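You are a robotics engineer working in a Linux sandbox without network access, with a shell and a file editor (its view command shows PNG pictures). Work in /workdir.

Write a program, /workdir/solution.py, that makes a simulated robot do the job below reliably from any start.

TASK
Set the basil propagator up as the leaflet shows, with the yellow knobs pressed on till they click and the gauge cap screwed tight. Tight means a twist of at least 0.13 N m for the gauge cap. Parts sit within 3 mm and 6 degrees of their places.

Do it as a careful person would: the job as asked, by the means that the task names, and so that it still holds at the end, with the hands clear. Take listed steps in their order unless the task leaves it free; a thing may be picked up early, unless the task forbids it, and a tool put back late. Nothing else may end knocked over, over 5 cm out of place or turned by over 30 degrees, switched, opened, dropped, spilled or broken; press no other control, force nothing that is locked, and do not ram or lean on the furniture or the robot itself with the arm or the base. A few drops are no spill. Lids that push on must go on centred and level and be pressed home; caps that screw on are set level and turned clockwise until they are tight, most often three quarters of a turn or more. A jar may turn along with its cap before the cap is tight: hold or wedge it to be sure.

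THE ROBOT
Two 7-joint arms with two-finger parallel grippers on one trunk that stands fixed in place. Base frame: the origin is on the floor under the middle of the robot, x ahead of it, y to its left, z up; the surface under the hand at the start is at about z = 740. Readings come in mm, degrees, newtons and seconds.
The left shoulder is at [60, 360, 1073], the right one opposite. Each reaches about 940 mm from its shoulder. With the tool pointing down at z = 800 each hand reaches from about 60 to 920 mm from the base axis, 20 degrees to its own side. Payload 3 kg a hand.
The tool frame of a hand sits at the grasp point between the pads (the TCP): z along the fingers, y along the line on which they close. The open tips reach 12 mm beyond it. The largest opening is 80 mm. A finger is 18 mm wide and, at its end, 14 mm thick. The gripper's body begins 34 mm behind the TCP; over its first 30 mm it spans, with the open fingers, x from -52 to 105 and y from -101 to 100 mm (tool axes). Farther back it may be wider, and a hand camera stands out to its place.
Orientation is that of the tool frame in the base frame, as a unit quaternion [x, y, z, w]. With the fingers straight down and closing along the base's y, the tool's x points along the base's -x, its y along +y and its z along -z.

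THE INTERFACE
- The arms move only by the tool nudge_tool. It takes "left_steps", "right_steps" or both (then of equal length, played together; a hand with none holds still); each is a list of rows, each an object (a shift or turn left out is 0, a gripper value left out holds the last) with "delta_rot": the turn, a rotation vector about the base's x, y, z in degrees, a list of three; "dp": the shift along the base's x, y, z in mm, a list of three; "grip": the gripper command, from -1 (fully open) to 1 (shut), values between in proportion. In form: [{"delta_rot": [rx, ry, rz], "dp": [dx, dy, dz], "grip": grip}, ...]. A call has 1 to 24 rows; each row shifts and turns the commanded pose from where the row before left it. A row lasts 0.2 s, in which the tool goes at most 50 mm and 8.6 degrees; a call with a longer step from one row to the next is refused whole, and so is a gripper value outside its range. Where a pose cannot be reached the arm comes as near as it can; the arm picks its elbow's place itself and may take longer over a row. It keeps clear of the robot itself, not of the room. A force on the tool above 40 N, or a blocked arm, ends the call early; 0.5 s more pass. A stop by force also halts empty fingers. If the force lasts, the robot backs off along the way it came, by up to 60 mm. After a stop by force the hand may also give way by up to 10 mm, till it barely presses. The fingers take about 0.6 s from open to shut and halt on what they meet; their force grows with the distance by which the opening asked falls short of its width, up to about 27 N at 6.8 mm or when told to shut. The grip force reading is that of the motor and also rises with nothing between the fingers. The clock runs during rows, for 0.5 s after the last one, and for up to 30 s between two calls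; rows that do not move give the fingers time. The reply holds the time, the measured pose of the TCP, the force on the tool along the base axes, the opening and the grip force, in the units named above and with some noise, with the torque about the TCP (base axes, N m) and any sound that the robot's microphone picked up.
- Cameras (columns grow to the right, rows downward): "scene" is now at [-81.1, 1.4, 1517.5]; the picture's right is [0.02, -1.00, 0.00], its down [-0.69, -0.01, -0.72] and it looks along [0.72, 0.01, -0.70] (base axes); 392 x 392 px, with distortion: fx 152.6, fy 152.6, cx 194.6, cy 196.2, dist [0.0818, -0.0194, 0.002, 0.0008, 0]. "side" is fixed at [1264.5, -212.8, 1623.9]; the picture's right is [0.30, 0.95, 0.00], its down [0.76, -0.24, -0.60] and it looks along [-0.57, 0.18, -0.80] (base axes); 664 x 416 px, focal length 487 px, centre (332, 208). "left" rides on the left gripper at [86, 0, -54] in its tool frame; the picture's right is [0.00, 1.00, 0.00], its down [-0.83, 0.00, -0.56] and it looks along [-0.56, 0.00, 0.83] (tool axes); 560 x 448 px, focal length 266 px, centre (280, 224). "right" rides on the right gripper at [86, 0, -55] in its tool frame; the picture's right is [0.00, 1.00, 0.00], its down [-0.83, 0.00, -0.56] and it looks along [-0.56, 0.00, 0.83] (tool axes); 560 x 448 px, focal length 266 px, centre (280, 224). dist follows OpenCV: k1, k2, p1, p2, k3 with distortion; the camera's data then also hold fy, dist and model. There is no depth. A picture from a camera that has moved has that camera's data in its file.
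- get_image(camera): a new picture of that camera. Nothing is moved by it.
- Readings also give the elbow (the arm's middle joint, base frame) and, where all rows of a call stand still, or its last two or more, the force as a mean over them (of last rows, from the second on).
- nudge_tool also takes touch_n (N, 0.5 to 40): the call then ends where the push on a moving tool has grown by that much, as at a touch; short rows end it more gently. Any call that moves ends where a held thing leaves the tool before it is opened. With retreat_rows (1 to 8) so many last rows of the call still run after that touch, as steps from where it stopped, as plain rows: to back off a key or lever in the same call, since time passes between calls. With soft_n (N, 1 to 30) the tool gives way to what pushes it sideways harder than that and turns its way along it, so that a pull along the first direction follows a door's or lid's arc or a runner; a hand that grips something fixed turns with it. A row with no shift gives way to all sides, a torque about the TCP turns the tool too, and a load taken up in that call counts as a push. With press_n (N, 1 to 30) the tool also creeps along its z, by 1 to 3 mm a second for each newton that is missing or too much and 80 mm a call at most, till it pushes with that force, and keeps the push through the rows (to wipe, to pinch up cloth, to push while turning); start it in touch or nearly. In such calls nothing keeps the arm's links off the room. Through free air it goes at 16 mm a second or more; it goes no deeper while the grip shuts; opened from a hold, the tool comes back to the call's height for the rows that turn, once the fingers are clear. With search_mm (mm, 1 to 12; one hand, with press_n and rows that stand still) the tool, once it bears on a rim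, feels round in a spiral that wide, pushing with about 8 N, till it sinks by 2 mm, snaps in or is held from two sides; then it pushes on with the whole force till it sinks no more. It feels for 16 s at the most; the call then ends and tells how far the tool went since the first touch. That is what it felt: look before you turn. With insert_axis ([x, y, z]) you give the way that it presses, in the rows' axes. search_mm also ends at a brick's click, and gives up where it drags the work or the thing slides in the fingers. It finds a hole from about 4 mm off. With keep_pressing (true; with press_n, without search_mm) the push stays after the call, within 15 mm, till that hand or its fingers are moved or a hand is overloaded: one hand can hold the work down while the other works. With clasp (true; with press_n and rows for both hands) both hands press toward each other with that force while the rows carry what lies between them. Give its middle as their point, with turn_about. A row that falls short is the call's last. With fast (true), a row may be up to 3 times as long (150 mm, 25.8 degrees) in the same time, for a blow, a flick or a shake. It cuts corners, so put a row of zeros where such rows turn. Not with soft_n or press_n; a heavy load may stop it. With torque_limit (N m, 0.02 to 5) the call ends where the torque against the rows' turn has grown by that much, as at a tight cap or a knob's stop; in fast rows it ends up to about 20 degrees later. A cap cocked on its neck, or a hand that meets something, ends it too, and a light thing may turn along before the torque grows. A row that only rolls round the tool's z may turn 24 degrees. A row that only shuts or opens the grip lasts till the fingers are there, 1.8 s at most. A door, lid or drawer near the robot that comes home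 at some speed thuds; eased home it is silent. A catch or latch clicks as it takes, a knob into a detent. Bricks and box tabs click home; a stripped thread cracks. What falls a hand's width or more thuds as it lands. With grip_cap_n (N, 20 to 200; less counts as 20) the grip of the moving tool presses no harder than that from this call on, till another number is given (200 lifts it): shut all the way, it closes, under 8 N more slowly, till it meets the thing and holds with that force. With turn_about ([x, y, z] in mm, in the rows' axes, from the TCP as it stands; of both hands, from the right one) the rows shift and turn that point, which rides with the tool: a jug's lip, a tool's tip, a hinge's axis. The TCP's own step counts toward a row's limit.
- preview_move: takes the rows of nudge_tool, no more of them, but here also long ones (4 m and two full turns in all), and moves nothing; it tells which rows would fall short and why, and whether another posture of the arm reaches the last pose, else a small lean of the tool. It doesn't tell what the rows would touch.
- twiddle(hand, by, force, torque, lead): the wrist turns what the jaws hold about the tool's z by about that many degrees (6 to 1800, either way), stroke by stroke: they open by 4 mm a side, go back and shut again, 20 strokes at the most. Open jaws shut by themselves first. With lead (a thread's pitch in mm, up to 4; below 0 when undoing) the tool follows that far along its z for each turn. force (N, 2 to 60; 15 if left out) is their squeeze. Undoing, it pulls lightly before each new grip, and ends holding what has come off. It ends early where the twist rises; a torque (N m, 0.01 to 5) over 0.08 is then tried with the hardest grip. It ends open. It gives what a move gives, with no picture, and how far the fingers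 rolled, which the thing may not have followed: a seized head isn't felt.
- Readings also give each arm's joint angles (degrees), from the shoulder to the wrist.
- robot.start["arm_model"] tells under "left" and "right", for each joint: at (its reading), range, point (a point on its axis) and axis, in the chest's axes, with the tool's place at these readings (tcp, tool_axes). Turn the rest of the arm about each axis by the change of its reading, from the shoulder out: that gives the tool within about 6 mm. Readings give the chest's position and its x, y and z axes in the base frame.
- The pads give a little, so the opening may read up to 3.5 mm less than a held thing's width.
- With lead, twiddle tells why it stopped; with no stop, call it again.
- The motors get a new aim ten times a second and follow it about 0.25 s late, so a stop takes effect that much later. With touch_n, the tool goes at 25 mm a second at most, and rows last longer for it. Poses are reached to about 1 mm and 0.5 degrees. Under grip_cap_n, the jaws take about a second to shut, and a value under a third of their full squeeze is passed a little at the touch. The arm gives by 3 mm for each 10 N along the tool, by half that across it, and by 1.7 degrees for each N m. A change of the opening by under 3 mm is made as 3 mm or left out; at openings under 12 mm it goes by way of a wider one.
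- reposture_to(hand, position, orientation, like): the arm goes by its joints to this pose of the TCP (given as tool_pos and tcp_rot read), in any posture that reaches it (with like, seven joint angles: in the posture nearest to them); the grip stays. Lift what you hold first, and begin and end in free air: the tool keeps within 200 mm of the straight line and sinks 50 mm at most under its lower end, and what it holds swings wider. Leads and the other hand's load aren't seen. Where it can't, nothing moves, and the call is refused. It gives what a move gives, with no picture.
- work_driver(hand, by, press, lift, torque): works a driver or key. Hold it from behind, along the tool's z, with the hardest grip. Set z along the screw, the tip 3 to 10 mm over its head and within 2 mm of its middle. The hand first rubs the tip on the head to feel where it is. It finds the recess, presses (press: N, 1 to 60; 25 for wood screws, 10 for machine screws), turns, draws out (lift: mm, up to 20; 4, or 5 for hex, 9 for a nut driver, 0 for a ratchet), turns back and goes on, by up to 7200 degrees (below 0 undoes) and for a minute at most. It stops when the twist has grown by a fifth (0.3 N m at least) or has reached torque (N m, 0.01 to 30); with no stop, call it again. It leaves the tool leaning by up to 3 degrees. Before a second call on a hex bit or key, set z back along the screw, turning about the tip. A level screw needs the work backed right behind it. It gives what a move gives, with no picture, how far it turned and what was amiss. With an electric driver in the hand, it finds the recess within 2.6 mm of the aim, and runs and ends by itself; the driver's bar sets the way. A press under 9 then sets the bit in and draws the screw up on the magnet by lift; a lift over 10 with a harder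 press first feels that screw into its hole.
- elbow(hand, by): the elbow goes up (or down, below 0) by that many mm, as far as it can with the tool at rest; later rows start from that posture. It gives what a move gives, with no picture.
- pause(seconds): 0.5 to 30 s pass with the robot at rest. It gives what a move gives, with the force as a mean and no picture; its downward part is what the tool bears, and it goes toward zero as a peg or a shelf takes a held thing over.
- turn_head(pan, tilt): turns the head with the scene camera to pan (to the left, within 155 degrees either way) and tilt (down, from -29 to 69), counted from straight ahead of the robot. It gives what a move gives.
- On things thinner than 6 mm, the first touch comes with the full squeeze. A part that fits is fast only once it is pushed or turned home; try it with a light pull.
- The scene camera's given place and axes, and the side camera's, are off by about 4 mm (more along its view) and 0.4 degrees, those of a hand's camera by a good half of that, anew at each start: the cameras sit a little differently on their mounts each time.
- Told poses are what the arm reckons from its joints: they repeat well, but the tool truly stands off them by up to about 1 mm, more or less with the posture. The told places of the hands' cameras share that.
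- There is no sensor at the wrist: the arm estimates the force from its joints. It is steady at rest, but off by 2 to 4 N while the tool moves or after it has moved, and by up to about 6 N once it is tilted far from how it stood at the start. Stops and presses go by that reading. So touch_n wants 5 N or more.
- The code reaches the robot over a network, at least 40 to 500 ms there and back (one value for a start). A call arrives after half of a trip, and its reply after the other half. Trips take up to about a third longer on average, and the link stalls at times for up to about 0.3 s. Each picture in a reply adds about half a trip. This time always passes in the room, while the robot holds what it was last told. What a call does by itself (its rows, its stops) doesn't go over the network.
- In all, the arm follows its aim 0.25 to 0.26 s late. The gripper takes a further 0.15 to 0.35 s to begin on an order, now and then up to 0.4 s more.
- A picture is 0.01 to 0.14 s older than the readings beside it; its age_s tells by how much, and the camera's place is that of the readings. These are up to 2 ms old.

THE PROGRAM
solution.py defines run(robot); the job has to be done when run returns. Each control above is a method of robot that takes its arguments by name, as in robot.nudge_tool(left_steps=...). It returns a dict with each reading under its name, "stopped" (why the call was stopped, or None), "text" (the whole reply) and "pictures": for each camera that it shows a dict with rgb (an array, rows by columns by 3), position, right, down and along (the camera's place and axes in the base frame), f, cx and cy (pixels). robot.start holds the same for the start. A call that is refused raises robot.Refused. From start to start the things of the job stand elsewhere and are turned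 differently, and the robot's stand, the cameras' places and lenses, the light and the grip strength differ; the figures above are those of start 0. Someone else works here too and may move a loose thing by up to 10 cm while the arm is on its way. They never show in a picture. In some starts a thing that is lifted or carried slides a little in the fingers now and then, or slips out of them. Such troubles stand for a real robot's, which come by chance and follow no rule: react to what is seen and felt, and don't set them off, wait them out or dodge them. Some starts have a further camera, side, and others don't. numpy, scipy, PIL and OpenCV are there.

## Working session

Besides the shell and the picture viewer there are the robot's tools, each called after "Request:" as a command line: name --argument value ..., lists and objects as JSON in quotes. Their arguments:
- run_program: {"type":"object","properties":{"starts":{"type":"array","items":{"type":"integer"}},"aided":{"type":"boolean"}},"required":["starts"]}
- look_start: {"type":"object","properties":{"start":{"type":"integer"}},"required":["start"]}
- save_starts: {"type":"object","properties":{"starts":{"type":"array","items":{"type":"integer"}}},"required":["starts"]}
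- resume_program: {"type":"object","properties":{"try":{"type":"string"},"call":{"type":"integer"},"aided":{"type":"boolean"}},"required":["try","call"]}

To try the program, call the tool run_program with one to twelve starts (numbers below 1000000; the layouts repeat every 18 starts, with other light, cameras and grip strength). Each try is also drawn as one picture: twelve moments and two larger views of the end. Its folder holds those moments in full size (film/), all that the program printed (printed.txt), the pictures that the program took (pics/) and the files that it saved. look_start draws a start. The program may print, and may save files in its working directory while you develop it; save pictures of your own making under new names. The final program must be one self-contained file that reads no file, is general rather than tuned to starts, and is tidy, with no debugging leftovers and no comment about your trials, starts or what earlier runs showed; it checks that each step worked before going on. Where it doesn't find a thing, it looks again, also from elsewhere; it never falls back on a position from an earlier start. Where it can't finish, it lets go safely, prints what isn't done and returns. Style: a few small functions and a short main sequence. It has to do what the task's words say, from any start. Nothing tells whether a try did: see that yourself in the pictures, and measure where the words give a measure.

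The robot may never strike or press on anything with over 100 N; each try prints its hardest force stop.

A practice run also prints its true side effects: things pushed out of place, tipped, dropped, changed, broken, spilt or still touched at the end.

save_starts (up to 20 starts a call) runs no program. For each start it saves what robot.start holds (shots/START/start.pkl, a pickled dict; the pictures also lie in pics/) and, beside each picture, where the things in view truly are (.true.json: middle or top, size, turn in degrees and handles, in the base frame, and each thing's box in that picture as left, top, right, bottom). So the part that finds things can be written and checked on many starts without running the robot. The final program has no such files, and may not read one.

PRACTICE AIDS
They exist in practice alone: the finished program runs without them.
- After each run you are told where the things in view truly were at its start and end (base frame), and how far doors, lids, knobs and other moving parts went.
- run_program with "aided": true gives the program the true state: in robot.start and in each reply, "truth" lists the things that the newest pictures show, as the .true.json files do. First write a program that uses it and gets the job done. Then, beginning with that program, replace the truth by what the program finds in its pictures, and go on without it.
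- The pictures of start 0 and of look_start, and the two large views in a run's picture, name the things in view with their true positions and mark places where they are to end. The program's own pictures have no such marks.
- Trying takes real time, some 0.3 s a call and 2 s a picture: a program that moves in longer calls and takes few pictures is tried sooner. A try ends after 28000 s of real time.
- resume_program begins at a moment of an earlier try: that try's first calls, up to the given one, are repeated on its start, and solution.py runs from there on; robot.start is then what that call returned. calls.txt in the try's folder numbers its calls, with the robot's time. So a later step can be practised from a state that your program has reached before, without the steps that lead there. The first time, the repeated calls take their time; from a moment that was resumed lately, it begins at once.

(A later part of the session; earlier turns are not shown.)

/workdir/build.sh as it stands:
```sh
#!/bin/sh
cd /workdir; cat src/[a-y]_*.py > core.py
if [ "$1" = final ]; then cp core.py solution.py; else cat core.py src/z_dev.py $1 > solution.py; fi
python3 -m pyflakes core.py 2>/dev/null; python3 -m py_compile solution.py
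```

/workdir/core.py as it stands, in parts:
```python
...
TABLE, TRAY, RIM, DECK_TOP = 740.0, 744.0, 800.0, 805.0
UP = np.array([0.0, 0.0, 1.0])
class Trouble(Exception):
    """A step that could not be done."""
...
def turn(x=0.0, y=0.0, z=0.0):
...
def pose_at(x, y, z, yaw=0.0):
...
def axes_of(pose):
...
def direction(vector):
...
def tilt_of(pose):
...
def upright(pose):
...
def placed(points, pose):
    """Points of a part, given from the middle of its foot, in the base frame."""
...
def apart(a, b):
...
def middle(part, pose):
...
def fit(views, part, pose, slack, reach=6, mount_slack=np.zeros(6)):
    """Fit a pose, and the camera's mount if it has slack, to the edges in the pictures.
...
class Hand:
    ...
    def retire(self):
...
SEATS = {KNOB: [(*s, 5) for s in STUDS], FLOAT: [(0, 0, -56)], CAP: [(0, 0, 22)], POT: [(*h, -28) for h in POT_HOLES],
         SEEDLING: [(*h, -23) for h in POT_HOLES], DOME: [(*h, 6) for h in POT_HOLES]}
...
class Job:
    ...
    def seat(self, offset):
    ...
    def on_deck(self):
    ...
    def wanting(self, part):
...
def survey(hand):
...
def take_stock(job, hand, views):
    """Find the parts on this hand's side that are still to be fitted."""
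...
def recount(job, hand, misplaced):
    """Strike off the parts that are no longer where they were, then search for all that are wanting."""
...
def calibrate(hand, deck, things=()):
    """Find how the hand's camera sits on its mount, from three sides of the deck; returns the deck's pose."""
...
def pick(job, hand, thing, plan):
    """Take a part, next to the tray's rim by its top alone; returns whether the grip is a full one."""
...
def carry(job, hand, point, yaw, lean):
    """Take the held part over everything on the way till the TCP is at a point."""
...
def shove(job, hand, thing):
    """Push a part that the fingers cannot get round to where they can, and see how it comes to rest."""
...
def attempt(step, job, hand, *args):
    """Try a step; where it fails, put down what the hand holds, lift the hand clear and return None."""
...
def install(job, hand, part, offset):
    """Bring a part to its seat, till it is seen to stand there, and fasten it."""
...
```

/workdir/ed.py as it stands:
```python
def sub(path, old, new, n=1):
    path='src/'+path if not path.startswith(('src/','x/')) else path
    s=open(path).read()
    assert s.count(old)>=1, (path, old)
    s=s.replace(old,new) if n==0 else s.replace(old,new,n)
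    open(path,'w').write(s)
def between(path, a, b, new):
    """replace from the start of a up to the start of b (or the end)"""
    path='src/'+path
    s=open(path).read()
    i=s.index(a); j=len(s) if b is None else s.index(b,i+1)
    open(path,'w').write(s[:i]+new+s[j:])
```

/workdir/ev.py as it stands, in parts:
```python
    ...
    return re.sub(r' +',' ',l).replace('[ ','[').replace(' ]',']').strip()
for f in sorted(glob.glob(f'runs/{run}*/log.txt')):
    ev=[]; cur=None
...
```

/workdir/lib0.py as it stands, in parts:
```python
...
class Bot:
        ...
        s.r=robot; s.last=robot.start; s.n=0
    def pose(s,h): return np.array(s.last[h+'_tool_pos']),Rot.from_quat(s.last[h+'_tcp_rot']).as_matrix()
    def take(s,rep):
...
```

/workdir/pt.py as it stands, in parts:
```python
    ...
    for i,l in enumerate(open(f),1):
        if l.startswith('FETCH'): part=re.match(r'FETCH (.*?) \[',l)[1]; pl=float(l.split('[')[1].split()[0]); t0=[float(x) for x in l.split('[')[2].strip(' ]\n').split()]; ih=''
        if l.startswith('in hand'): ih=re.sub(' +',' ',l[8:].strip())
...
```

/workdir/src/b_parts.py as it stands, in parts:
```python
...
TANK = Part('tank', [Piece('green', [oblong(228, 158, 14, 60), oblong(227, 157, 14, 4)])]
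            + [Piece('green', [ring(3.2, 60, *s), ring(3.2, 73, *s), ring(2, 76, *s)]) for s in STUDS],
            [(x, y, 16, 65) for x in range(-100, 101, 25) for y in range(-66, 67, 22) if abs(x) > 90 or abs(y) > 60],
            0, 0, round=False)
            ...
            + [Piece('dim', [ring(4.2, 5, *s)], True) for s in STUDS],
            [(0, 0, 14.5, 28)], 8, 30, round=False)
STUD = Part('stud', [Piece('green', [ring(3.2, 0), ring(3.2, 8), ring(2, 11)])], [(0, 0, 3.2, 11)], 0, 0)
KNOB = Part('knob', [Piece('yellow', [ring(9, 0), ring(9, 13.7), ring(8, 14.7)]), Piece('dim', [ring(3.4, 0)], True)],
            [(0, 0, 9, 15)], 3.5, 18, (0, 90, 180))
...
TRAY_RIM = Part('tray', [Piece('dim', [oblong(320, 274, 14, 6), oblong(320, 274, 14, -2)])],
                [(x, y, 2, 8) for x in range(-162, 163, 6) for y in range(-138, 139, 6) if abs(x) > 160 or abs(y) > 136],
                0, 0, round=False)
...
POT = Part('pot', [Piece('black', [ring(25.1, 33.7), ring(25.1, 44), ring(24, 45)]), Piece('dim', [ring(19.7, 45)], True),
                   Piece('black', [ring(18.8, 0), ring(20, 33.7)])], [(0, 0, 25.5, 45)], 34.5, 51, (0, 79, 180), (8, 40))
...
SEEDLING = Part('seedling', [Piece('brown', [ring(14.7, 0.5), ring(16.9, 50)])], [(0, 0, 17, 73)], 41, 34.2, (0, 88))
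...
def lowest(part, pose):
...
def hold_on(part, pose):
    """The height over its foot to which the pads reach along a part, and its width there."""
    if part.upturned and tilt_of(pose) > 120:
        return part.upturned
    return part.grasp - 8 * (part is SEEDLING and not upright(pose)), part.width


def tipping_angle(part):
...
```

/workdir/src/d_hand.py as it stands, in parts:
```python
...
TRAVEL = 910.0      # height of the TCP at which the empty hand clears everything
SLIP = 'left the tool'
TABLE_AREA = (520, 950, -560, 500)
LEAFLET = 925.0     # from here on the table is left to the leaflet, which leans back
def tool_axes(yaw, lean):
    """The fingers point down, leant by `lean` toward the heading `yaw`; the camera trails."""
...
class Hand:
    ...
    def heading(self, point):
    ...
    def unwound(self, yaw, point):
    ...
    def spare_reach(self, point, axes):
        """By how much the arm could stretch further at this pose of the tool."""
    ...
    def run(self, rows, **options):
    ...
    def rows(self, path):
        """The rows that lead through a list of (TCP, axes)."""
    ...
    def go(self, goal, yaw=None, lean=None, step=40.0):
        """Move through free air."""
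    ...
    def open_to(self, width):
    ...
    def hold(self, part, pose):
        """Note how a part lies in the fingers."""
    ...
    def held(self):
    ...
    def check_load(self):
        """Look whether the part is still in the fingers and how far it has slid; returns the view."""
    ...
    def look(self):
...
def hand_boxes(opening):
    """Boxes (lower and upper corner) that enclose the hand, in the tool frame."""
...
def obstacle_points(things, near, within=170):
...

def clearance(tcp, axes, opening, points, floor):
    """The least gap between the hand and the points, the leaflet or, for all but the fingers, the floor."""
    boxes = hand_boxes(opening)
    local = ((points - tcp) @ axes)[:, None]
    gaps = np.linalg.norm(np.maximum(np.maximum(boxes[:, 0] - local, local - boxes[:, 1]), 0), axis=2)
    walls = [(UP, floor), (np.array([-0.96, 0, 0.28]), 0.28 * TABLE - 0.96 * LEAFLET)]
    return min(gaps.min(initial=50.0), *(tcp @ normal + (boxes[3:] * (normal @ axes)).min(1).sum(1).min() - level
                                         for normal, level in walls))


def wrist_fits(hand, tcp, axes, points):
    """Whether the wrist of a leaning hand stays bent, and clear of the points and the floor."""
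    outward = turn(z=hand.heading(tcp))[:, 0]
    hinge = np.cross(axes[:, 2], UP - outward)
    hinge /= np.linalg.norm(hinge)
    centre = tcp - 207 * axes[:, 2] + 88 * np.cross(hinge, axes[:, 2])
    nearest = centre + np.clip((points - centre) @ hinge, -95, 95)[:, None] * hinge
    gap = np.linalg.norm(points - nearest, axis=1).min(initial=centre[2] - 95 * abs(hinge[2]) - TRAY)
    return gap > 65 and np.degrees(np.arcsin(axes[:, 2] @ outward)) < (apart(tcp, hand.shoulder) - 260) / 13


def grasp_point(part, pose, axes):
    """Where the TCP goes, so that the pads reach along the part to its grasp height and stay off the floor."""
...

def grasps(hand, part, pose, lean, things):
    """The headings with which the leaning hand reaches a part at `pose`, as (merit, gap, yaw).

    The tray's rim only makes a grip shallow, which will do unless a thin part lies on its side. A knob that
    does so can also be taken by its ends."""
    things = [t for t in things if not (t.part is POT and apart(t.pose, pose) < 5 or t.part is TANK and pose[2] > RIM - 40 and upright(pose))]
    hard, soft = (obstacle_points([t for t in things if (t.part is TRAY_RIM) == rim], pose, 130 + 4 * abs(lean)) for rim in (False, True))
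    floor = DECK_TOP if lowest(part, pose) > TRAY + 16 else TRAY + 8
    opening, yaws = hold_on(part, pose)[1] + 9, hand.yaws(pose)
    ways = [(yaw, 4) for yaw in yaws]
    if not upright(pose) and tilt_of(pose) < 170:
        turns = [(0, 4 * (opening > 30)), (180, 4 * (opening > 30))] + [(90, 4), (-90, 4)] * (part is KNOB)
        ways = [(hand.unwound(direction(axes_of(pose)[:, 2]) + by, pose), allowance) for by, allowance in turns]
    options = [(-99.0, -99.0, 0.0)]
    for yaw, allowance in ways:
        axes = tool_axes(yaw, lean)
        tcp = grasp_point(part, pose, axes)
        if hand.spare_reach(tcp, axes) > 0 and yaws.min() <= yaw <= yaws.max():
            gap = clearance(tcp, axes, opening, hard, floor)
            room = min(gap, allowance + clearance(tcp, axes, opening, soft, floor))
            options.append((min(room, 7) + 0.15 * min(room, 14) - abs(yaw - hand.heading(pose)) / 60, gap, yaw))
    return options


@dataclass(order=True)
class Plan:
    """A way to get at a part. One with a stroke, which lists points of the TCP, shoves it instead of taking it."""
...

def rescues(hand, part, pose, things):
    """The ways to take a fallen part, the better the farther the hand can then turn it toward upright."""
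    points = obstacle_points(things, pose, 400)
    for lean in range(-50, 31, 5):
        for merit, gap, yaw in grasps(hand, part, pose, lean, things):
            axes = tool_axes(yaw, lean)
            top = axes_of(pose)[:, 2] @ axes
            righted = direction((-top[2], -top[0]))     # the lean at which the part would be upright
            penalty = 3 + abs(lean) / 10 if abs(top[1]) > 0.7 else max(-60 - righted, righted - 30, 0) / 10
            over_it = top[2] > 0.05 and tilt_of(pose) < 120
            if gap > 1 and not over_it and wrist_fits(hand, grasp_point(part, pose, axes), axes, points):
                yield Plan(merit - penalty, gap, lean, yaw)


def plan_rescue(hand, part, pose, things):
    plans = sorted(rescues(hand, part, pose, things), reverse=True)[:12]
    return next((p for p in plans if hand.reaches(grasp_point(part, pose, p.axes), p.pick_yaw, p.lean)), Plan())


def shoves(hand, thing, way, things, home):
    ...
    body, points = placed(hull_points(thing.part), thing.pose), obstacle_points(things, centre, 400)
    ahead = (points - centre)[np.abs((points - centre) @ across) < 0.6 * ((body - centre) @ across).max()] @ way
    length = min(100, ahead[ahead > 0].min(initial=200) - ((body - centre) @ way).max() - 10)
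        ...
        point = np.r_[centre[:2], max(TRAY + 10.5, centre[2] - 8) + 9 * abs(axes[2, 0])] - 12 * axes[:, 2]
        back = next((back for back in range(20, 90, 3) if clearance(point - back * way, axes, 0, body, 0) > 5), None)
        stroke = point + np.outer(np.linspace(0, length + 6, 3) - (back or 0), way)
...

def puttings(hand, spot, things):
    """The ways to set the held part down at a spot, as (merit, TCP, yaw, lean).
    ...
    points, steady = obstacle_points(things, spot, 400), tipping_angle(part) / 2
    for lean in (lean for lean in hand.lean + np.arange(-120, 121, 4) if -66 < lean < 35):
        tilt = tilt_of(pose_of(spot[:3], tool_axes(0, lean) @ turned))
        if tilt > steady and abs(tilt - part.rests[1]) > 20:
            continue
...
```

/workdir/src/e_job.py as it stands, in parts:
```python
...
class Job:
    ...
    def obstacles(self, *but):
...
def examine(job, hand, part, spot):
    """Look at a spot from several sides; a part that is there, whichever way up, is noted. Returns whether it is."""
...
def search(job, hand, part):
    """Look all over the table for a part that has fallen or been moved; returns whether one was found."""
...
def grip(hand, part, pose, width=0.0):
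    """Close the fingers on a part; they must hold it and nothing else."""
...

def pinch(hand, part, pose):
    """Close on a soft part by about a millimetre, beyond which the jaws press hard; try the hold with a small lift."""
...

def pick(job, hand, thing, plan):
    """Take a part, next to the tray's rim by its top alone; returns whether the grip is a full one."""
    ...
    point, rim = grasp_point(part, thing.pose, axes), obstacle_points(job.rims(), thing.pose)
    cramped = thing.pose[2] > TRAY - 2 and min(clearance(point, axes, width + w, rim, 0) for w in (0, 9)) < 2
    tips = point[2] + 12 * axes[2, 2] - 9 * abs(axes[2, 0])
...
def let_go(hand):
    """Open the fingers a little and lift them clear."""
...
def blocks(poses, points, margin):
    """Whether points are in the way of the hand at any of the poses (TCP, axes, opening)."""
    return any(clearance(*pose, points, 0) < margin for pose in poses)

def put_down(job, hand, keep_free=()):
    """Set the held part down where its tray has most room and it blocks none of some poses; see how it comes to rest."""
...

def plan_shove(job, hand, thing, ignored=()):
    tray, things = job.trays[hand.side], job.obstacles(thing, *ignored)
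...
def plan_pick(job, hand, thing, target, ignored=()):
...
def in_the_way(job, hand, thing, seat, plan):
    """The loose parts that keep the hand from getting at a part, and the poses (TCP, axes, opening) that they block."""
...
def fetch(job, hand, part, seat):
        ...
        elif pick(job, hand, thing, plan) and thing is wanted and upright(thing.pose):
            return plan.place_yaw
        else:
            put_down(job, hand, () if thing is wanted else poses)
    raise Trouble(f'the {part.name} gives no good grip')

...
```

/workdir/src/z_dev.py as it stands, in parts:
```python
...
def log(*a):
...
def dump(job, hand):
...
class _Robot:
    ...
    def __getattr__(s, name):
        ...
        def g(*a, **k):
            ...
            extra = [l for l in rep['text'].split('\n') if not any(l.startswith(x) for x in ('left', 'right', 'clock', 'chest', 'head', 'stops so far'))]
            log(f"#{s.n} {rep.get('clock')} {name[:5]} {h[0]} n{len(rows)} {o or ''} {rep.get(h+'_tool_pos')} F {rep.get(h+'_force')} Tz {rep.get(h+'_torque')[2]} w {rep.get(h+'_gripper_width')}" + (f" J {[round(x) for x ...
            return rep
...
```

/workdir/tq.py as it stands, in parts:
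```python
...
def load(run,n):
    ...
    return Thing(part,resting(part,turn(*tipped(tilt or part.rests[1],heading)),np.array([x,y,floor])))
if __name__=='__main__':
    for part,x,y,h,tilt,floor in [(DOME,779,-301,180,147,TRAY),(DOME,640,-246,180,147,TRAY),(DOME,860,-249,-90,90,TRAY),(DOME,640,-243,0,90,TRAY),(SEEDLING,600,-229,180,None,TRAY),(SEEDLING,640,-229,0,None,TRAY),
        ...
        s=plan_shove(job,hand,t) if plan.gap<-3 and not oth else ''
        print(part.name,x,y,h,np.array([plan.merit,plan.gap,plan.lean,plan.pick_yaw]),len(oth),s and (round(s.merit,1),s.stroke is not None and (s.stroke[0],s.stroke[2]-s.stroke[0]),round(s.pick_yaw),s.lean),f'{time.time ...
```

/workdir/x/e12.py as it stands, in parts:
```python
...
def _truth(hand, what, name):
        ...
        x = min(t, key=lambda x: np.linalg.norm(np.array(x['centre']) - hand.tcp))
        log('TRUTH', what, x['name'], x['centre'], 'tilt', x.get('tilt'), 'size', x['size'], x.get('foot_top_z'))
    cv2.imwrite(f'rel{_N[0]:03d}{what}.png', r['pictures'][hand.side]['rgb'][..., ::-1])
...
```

View /workdir/v/m.png

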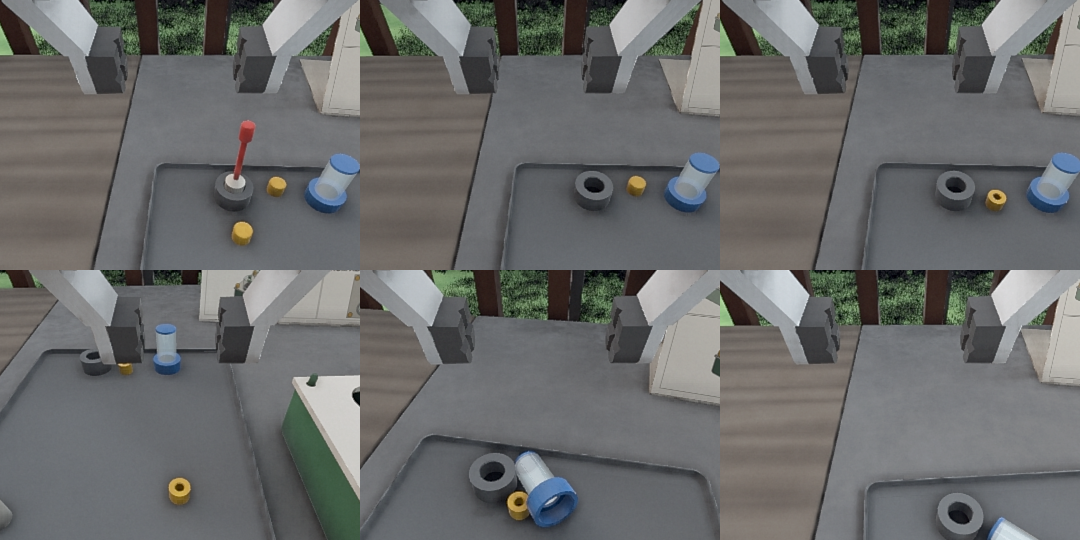

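```bash
cd /workdir; cp -r src src_030; python3 - <<'E'
from ed import *
B,H,J='b_parts.py','d_hand.py','e_job.py'
sub(B,"[(0, 0, 14.5, 28)], 8, 30, round=False)","[(0, 0, 14.5, 28)], 10, 30, round=False)")
sub(B,"""    if part.upturned and tilt_of(pose) > 120:
        return part.upturned
    return part.grasp - 8 * (part is SEEDLING and not upright(pose)), part.width
""","""    return part.upturned if part.upturned and tilt_of(pose) > 120 else (part.grasp, part.width)
""")
between(H,'def clearance','def wrist_fits','''def gap_to(points, tcp, axes, opening):
    """The least gap between the hand and the points."""
    boxes, local = hand_boxes(opening), ((points - tcp) @ axes)[:, None]
    return np.linalg.norm(np.maximum(np.maximum(boxes[:, 0] - local, local - boxes[:, 1]), 0), axis=2).min(initial=50.0)


def clearance(tcp, axes, opening, points, floor):
    """The least gap between the hand and the points, the leaflet or, for all but the fingers, the floor."""
    body = hand_boxes(opening)[3:]
    walls = [(UP, floor), (np.array([-0.96, 0, 0.28]), 0.28 * TABLE - 0.96 * LEAFLET)]
    return min(gap_to(points, tcp, axes, opening),
               *(tcp @ normal + (body * (normal @ axes)).min(1).sum(1).min() - level for normal, level in walls))


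''')
between(H,'def grasps','@dataclass(order=True)','''def grasps(hand, part, pose, lean, things):
    """The headings with which the leaning hand reaches a part at `pose`, as (merit, gap, yaw).

    Low rims only make a grip shallow, which will do unless a thin part lies on its side. A knob that does so
    can also be taken by its ends or askew."""
    things = [t for t in things if not (t.part is POT and apart(t.pose, pose) < 5 or t.part is TANK and pose[2] > RIM - 40 and upright(pose))]
    rims = [t for t in things if t.part is TRAY_RIM or t.part is POT and t.pose[2] > TRAY + 16 and pose[2] > RIM and not upright(pose)]
    hard, soft = (obstacle_points(group, pose, 130 + 4 * abs(lean)) for group in ([t for t in things if t not in rims], rims))
    floor = DECK_TOP if lowest(part, pose) > TRAY + 16 else TRAY + 8
    opening, yaws = hold_on(part, pose)[1] + 9, hand.yaws(pose)
    ways = [(yaw, 0) for yaw in yaws]
    if not upright(pose) and tilt_of(pose) < 170:
        turns = product((0, 90, 180, 270), (0, -30, 30)) if part is KNOB else [(0, 0), (180, 0)]
        ways = [(hand.unwound(direction(axes_of(pose)[:, 2]) + by + skew, pose), skew) for by, skew in turns]
    options = [(-99.0, -99.0, 0.0)]
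    for yaw, skew in ways:
        axes = tool_axes(yaw, lean)
        tcp = grasp_point(part, pose, axes)
        if hand.spare_reach(tcp, axes) > 0 and yaws.min() <= yaw <= yaws.max():
            gap, thin = clearance(tcp, axes, opening, hard, floor), opening < 30 and 45 < tilt_of(pose) < 135
            room = min(gap, gap_to(soft, tcp, axes, opening) + 4 * (not thin or abs(axes_of(pose)[:, 2] @ axes[:, 1]) > 0.7))
            options.append((min(room, 7) + 0.15 * min(room, 14) - abs(yaw - hand.heading(pose)) / 60 - abs(skew) / 5, gap, yaw))
    return options


''')
between(H,'def rescues','def plan_rescue','''def swivel(pose):
    """The lift, and then the shift toward its foot, with which a light pinch stands up a lying seedling."""
    lift = lowest(SEEDLING, pose) + SWIVEL - 1.5 - placed((0, 0, SWIVEL), pose)[2]
    return lift * UP, -33 * turn(z=direction(axes_of(pose)[:, 2]))[:, 0]


def awkwardness(part, pose, axes, lean):
    """How far the hand would fall short of turning a fallen part upright; None where it cannot grip it this way."""
    top = axes_of(pose)[:, 2] @ axes
    if top[2] > 0.05 and tilt_of(pose) < 120:
        return None
    if abs(top[1]) > 0.7:
        return 3 + abs(lean) / 10
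    righted = direction((-top[2], -top[0]))     # the lean at which the part would be upright
    short = max(-62 - righted, righted - 30, 0)
    return short / 10 + 2 * (short > tipping_angle(part) / 2)


def rescues(hand, part, pose, things):
    """The ways to take a fallen part, the better the nearer to upright the hand can then bring it."""
    points = obstacle_points(things, pose, 400)
    for lean in range(-50, 31, 5):
        for merit, gap, yaw in grasps(hand, part, pose, lean, things):
            axes = tool_axes(yaw, lean)
            tcp, penalty = grasp_point(part, pose, axes), awkwardness(part, pose, axes, lean)
            if part is SEEDLING and gap > 1:
                end, penalty = tcp + sum(swivel(pose)), abs(lean) / 10
                gap = min(gap, gap_to(points, end, axes, part.width + 9), hand.spare_reach(end, axes))
            if gap > 1 and penalty is not None and wrist_fits(hand, tcp, axes, points):
                yield Plan(merit - penalty, gap, lean, yaw)


''')
sub(H,"SLIP = 'left the tool'","SWIVEL = 47.0       # height on a seedling about which it swivels in a light pinch\nSLIP = 'left the tool'")
sub(H,"ahead = (points - centre)[np.abs((points - centre) @ across) < 0.6 * ((body - centre) @ across).max()] @ way","ahead = (points - centre)[np.abs((points - centre) @ across) < ((body - centre) @ across).max() - 4] @ way")
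sub(H,"clearance(point - back * way, axes, 0, body, 0) > 5","gap_to(body, point - back * way, axes, 0) > 5")
sub(H,"if tilt > steady and abs(tilt - part.rests[1]) > 20:","if tilt > steady and abs(tilt - part.rests[1]) > (30 if part is KNOB else 20):")
sub(J,"return any(clearance(*pose, points, 0) < margin for pose in poses)","return any(gap_to(points, *pose) < margin for pose in poses)")
sub(J,"min(clearance(point, axes, width + w, rim, 0) for w in (0, 9)) < 2","min(gap_to(rim, point, axes, width + w) for w in (0, 9)) < 2")
between(J,'def pinch','def pick','''def comes_along(hand, part, pose):
    """Try the hold with a small lift. A part that lies is only raised by its top."""
    if upright(pose):
        hand.go(hand.tcp + 10 * UP)
        hand.check_load()
        return hand.held.pose[2] > pose[2] + 5
    hand.load = None
    hand.go(hand.tcp + swivel(pose)[0], step=5)
    return fit([hand.look()], part, pose, [5, 5, 0.5, 0, 2, 2])[1] < 0.45


def pinch(hand, part, pose):
    """Close on a soft part by about a millimetre, beyond which the jaws press hard."""
    point = hand.tcp
    for dent, squeeze in product((0, 0.7, 1.4, 2.1), (0.9, 1.0, 0.8, 1.1)):
        grip(hand, part, pose, part.width - dent - squeeze)
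        hand.run([{}] * 5)
        log('pinch', dent, squeeze, hand.opening)
        if 0.7 < part.width - dent - hand.opening < 1.8 and comes_along(hand, part, pose):
            return
        hand.load = None
        hand.open_to(part.width + 9)
        hand.go(point)
    raise Trouble(f'the {part.name} does not stay in the fingers')


''')
sub(J,"def plan_shove(","""def tip_up(job, hand, pose):
    \"\"\"Stand up the seedling whose top has been raised, by an arc over its foot; from the deck it goes back to its tray.\"\"\"
    lift, shift = swivel(pose)
    hand.run(hand.rows([(hand.tcp + share * shift + 3 * np.sin(2.8 * share) * UP, hand.axes) for share in np.linspace(0.1, 1, 10)]))
    foot = placed((0, 0, SWIVEL), pose) + lift + shift - (SWIVEL - 1.5) * UP
    if job.floor(foot) > TRAY:
        hand.hold(SEEDLING, pose_at(*foot))
        return put_down(job, hand)
    let_go(hand)
    return examine(job, hand, SEEDLING, foot) or search(job, hand, SEEDLING)


def plan_shove(""")
sub(J,"""            return plan.place_yaw
        else:""","""            return plan.place_yaw
        elif thing.part is SEEDLING and not upright(thing.pose):
            tip_up(job, hand, thing.pose)
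        else:""")
E
./build.sh; cat > tq3.py <<'E'
from tq import *
import re
def show(run,line):
    l=open(glob.glob(f'runs/{run}*/log.txt')[0]).readlines()[line-1]; n=int(re.search(r'job(\d+)',l)[1]); name=re.match(r'FETCH (.*?) \[',l)[1]
    job,hand=load(run,n); xy=[float(x) for x in l.split('[')[2].split()[:2]]
    t=min((t for t in job.loose if t.part.name==name),key=lambda t:apart(t.pose,xy)); t0=time.time()
    plan=plan_pick(job,hand,t,job.deck); oth,_=in_the_way(job,hand,t,job.deck,plan)
    s=plan_shove(job,hand,t) if plan.gap<-3 and not oth else ''
    out=''
    if plan.gap>-3 and t.part is not SEEDLING:
        tcp=grasp_point(t.part,t.pose,plan.axes); hand.reading=dict(hand.reading); hand.reading[hand.side+'_tool_pos']=tcp; hand.reading[hand.side+'_tcp_rot']=Rotation.from_matrix(plan.axes).as_quat()
        hand.reading[hand.side+'_gripper_width']=hold_on(t.part,t.pose)[1]; hand.yaw,hand.lean=plan.pick_yaw,plan.lean; hand.hold(t.part,t.pose); job.loose.remove(t)
        tray=job.trays[hand.side]; o=[p for spot in placed([(-112,-27,0),(-60,27,0),(0,27,0)],tray) for p in puttings(hand,spot,job.obstacles())]
        out=max(o,key=lambda p:p[0]) if o else 'NO PUT'
    print(run,line,name,t.pose[:2],round(tilt_of(t.pose)),np.array([plan.merit,plan.gap,plan.lean,plan.pick_yaw]),len(oth),s and (round(s.merit,1),s.stroke is not None and (s.stroke[0],s.stroke[2]-s.stroke[0]),round(s.pick_yaw),s.lean),out if isinstance(out,str) else np.array([out[0],out[1][2],out[2],out[3]]),f'{time.time()-t0:.0f}s')
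if __name__=='__main__':
    for a in sys.argv[1:]:
        r,*ls=a.split(':')
        for l in ls: show(r,int(l))
E
python3 tq3.py 030_start252:533:1293 030_start254:489:814 030_start257:608:632:711 030_start250:694:371 030_start258:1080:636 030_start259:985 030_start249:681:852 030_start248:599:1289
```

```text
030_start252 533 seedling [692.7  -0.3] 76 [-99. -99.   0.   0.] 0 (-99.0, False, 0, 0.0)  0s
030_start252 1293 seedling [ 729.4 -200.5] 86 [-99. -99.   0.   0.] 0 (np.float64(8.0), (array([ 748.5, -178.9,  768.4]), array([-58.4, -35.3,   0. ])), 241, -15)  12s
030_start254 489 knob [636.4 329.3] 179 [-2.8 19.5 20.  -3. ] 0  [ -3.  758.9 -65.2 -44. ] 1s
030_start254 814 float [729.2 202.6] 93 [-99. -99.   0.   0.] 0 (np.float64(6.2), (array([824. , 179.7, 766.5]), array([-92.4,  52. ,   0. ])), -29, 0)  13s
030_start257 608 knob [639.9  91.1] 92 [ -7.4   5.1  25.  -74.6] 0  [  7.9 761.5  16.3  21. ] 3s
030_start257 632 knob [684.4  93.4] 88 [-99. -99.   0.   0.] 0 (np.float64(-5.2), (array([653.5,  89. , 768.4]), array([106. ,   1.6,   0. ])), 91, -15)  6s
030_start257 711 knob [715.2  89. ] 89 [-99. -99.   0.   0.] 0 (-99.0, False, 0, 0.0)  8s
030_start250 694 float [642.4 219. ] 93 [  4.9  19.   20.  -79. ] 0  [  7.7 760.9 -78.4  20. ] 2s
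030_start250 371 knob [671.7 282.6] 87 [  8.4  18.8  20.  -19. ] 0  [ 29.2 765.6  -4.5 -44. ] 4s
030_start258 1080 gauge cap [812.9 182.8] 97 [-99. -99.   0.   0.] 0 (np.float64(5.6), (array([877.7, 220.8, 768.4]), array([-93.8, -49.4,   0. ])), 28, 15)  2s
030_start258 636 knob [829.6 199.2] 179 [ -5.    6.9  20.  -81.8] 0  [ -2.7 759.   58.3 -44. ] 1s
030_start259 985 gauge cap [750.7  -2.2] 81 [-99. -99.   0.   0.] 0 (-99.0, False, 0, 0.0)  4s
030_start249 681 seedling [ 642.2 -310.6] 86 [ 9.  33.   0.  -2.6] 0   0s
030_start249 852 seedling [ 596.9 -290.3] 87 [ 6.9 18.4  0.  82.9] 0   0s
030_start248 599 seedling [ 672.6 -327.3] 86 [ 7.8 27.   0.  83.3] 0   0s
030_start248 1289 seedling [ 619.7 -380.4] 87 [  7.1   1.2 -20.   -5. ] 0   0s
```

```bash
cd /workdir; python3 - <<'E'
from ed import *
sub('d_hand.py',"short = max(-62 - righted","short = max(-64 - righted")
sub('d_hand.py',"np.arange(-120, 121, 4) if -66 < lean < 35","np.arange(-120, 121, 3) if -66 < lean < 35")
E
./build.sh; cat > tq4.py <<'E'
from tq import *
import re
run,line=sys.argv[1],int(sys.argv[2])
l=open(glob.glob(f'runs/{run}*/log.txt')[0]).readlines()[line-1]; n=int(re.search(r'job(\d+)',l)[1]); name=re.match(r'FETCH (.*?) \[',l)[1]
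job,hand=load(run,n); xy=[float(x) for x in l.split('[')[2].split()[:2]]
t=min((t for t in job.loose if t.part.name==name),key=lambda t:apart(t.pose,xy)); print(t.pose,middle(t.part,t.pose),direction(axes_of(t.pose)[:,2]),job.deck, hand.heading(t.pose))
things=job.obstacles(t); pts=obstacle_points(things,t.pose,400)
for lean in range(-40,31,10):
    o=sorted(grasps(hand,t.part,t.pose,lean,things))[::-1][:2]
    for m,g,y in o:
        ax=tool_axes(y,lean); tcp=grasp_point(t.part,t.pose,ax)
        near=min(things,key=lambda q:gap_to(obstacle_points([q],tcp,400),tcp,ax,hold_on(t.part,t.pose)[1]+9))
        print(lean,np.array([m,g,y]),tcp,near.part.name,wrist_fits(hand,tcp,ax,pts),awkwardness(t.part,t.pose,ax,lean), t.part is SEEDLING and gap_to(pts,tcp+sum(swivel(t.pose)),ax,43))
E
python3 tq4.py 030_start252 533; python3 tq4.py 030_start257 632;  python3 tq3.py 030_start250:694
```

```text
[692.7  -0.3 819.5   0.   48.6 -58.7] [674.  -15.7 825.4] -140.41026739260175 [648.3   4.  800.   90.    0.    0. ] 29.632720172828893
-40 [ -3.2   0.  219.6] [651.3 -34.5 835.6] deck False 0.6185725708151587 12.493813635282674
-40 [-99. -99.   0.] [656.9 -15.7 835.6] deck True None 21.82402557255336
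-30 [-0.2  0.  39.6] [654.3 -32.  836.5] deck True None 13.762953810034933
-30 [ -3.2   0.  219.6] [651.6 -34.3 836.2] deck True 3.6185725708151586 13.386159838229396
-20 [-0.2  0.  39.6] [655.4 -31.1 836.3] deck True None 15.346642165161938
-20 [ -3.2   0.  219.6] [652.1 -33.8 836.5] deck True 4.618572570815158 14.201787353820626
-10 [-0.2  0.  39.6] [655.6 -31.  836.3] deck True 4.218572570815158 16.359682980595082
-10 [ -3.2   0.  219.6] [653.  -33.1 836.7] deck True 5.618572570815158 15.424413102070853
0 [-0.2  0.  39.6] [654.2 -32.1 836.6] deck True 1.218572570815158 16.77724741215104
0 [ -3.2   0.  219.6] [654.2 -32.1 836.6] deck True 6.618572570815158 16.77724741215104
10 [-0.2  0.  39.6] [653.  -33.1 836.7] deck True 0.2185725708151594 15.424413102070853
10 [ -3.2   0.  219.6] [655.6 -31.  836.3] deck True 7.618572570815158 16.35968298059508
20 [-0.2  0.  39.6] [652.1 -33.8 836.5] deck True 0.0 14.201787353820626
20 [ -3.2   0.  219.6] [655.4 -31.1 836.3] deck True None 15.346642165161931
30 [-0.2  0.  39.6] [651.6 -34.3 836.2] deck True 0.0 13.386159838229396
30 [ -3.2   0.  219.6] [654.3 -32.  836.5] deck True None 13.762953810034928
[684.4  93.4 748.5   0.   85.3 -22. ] [682.5  86.3 748.7] -104.48434207685258 [640.8 -41.4 800.   90.2   0.    0. ] -23.117585946818338
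-40 [  -1.4    0.  -104.5] [679.8  75.9 757. ] tank True 1.8116232245989317 False
-40 [  -2.9    0.  -194.5] [679.4  87.1 757. ] tray False 7.0 False
-30 [  -1.4    0.  -104.5] [680.   76.6 756.9] tank True 4.811623224598932 False
-30 [  -2.9    0.  -194.5] [680.1  86.9 756.9] tray True 6.0 False
-20 [ -0.1   0.  -14.5] [684.2  85.9 756.4] tray True 5.0 False
-20 [  -1.4    0.  -104.5] [680.3  77.8 756.4] tank True 5.8116232245989305 False
-10 [ -0.1   0.  -14.5] [683.4  86.1 755.4] tray True 4.0 False
-10 [  -1.4    0.  -104.5] [680.7  79.3 755.4] tank True 6.8116232245989305 False
0 [ -0.1   0.  -14.5] [682.5  86.3 754. ] tray True 3.0 False
0 [  -1.4    0.  -104.5] [681.2  81.1 754. ] tank True 7.811623224598932 False
10 [ -0.1   0.  -14.5] [681.7  86.5 755.4] tray True 4.0 False
10 [  -1.4    0.  -104.5] [680.9  80.2 755.4] tank True None False
20 [ -0.1   0.  -14.5] [680.9  86.7 756.4] tray True 5.0 False
20 [  -1.4    0.  -104.5] [680.6  78.9 756.4] tank True None False
30 [ -5.2  -4.4 -14.5] [680.1  86.9 756.9] tray True 6.0 False
30 [  -6.5   -4.4 -104.5] [680.4  77.9 756.9] tank True None False
030_start250 694 float [642.4 219. ] 93 [  6.8   9.   25.  -79. ] 0  [ 34.4 844.  -78.4 -65. ] 3s
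```

```bash
cd /workdir; cat > x/e13.py <<'E'

# practice harness: lays seedlings down on purpose and tips them up again
CAP_MIN = 32
_rng = np.random.default_rng()
_P = dict(g=41, d=0)
_hold_on, _grasp_point = hold_on, grasp_point
def hold_on(part, pose):
    g, w = _hold_on(part, pose)
    return (_P['g'], w) if part is SEEDLING and not upright(pose) else (g, w)
def grasp_point(part, pose, axes):
    return _grasp_point(part, pose, axes) - UP * _P['d'] * (part is SEEDLING and not upright(pose))
def _truth(hand, what):
    r = hand.robot.get_image(camera=hand.side)
    t = [x for x in r.get('truth', []) if 'basil' in x['name'] and 'centre' in x]
    if t:
        x = min(t, key=lambda x: np.linalg.norm(np.array(x['centre']) - hand.tcp))
        log('TRUTH', what, x['name'], x['centre'], 'tilt', x.get('tilt'), 'size', x['size'], x.get('foot_top_z'))
_tip_up, _let_go, _on = tip_up, let_go, [False]
def tip_up(job, hand, pose):
    _truth(hand, 'a_raised'); _on[0] = True
    try:
        return _tip_up(job, hand, pose)
    finally:
        _on[0] = False
def let_go(hand):
    if _on[0]: _truth(hand, 'b_arced')
    _let_go(hand)
    if _on[0]: _truth(hand, 'd_up')
    _on[0] = False
def _exercise(job, hand):
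    ts = [t for t in job.loose if t.part is SEEDLING]
    t = min(ts, key=lambda t: (upright(t.pose), -getattr(t, 'used', 0) + _rng.random(), ))
    if upright(t.pose):
        t = ts[_rng.integers(len(ts))] if _rng.random() < 0.3 else ts[-1]
        plan = plan_pick(job, hand, t, t.pose)
        if not upright(t.pose) or plan.gap < 2 or plan.lean: return
        pick(job, hand, t, plan)
        for _ in range(30):
            spot = placed((_rng.uniform(-90, 50), _rng.uniform(55, 85), 0), job.trays['right'])
            if all(apart(spot, x.pose) > 70 for x in job.loose): break
        else:
            return put_down(job, hand)
        yaw = _rng.uniform(-80, 100)
        carry(job, hand, spot + 1.0 * UP - tool_axes(yaw, 0) @ hand.load[1], yaw, 0.0)
        hand.load = None
        way = turn(z=yaw)[:, 0] * _rng.choice([-1, 1])
        hand.go(hand.tcp + 15 * way - 2 * UP, step=5); hand.go(hand.tcp + 22 * way - 8 * UP, step=5)
        let_go(hand)
        if not (examine(job, hand, SEEDLING, spot + 40 * way) or search(job, hand, SEEDLING)): return
        t = job.loose[-1]
    if upright(t.pose): return log('STILL UP')
    _P.update(g=_rng.choice([39, 41, 44]), d=_rng.choice([0, 3]))
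    plan = plan_pick(job, hand, t, job.deck)
    log('FETCH', t.part.name, np.array([plan.lean, plan.pick_yaw, plan.place_yaw, plan.gap]), t.pose, dump(job, hand))
    log('PARAM', _P['g'], _P['d'])
    if plan.gap < 0:
        others, poses = in_the_way(job, hand, t, job.deck, plan)
        if not others: return shove(job, hand, t)
        pick(job, hand, others[0], plan_pick(job, hand, others[0], others[0].pose))
        return put_down(job, hand, poses)
    pick(job, hand, t, plan)
    tip_up(job, hand, t.pose)
def fit_parts(job, hand):
    if hand is job.left:
        return hand.retire()
    job.deck = calibrate(hand, job.deck, job.on_deck())
    take_stock(job, hand, survey(hand))
    for offset in sorted(SEATS[POT], key=lambda o: -apart(job.seat(o), hand.shoulder)):
        install(job, hand, POT, offset)
    for _ in range(60):
        attempt(_exercise, job, hand)
        if job.wanting(SEEDLING) > 0: recount(job, hand, [])
E
./build.sh x/e13.py
```

```text
(no output)
```

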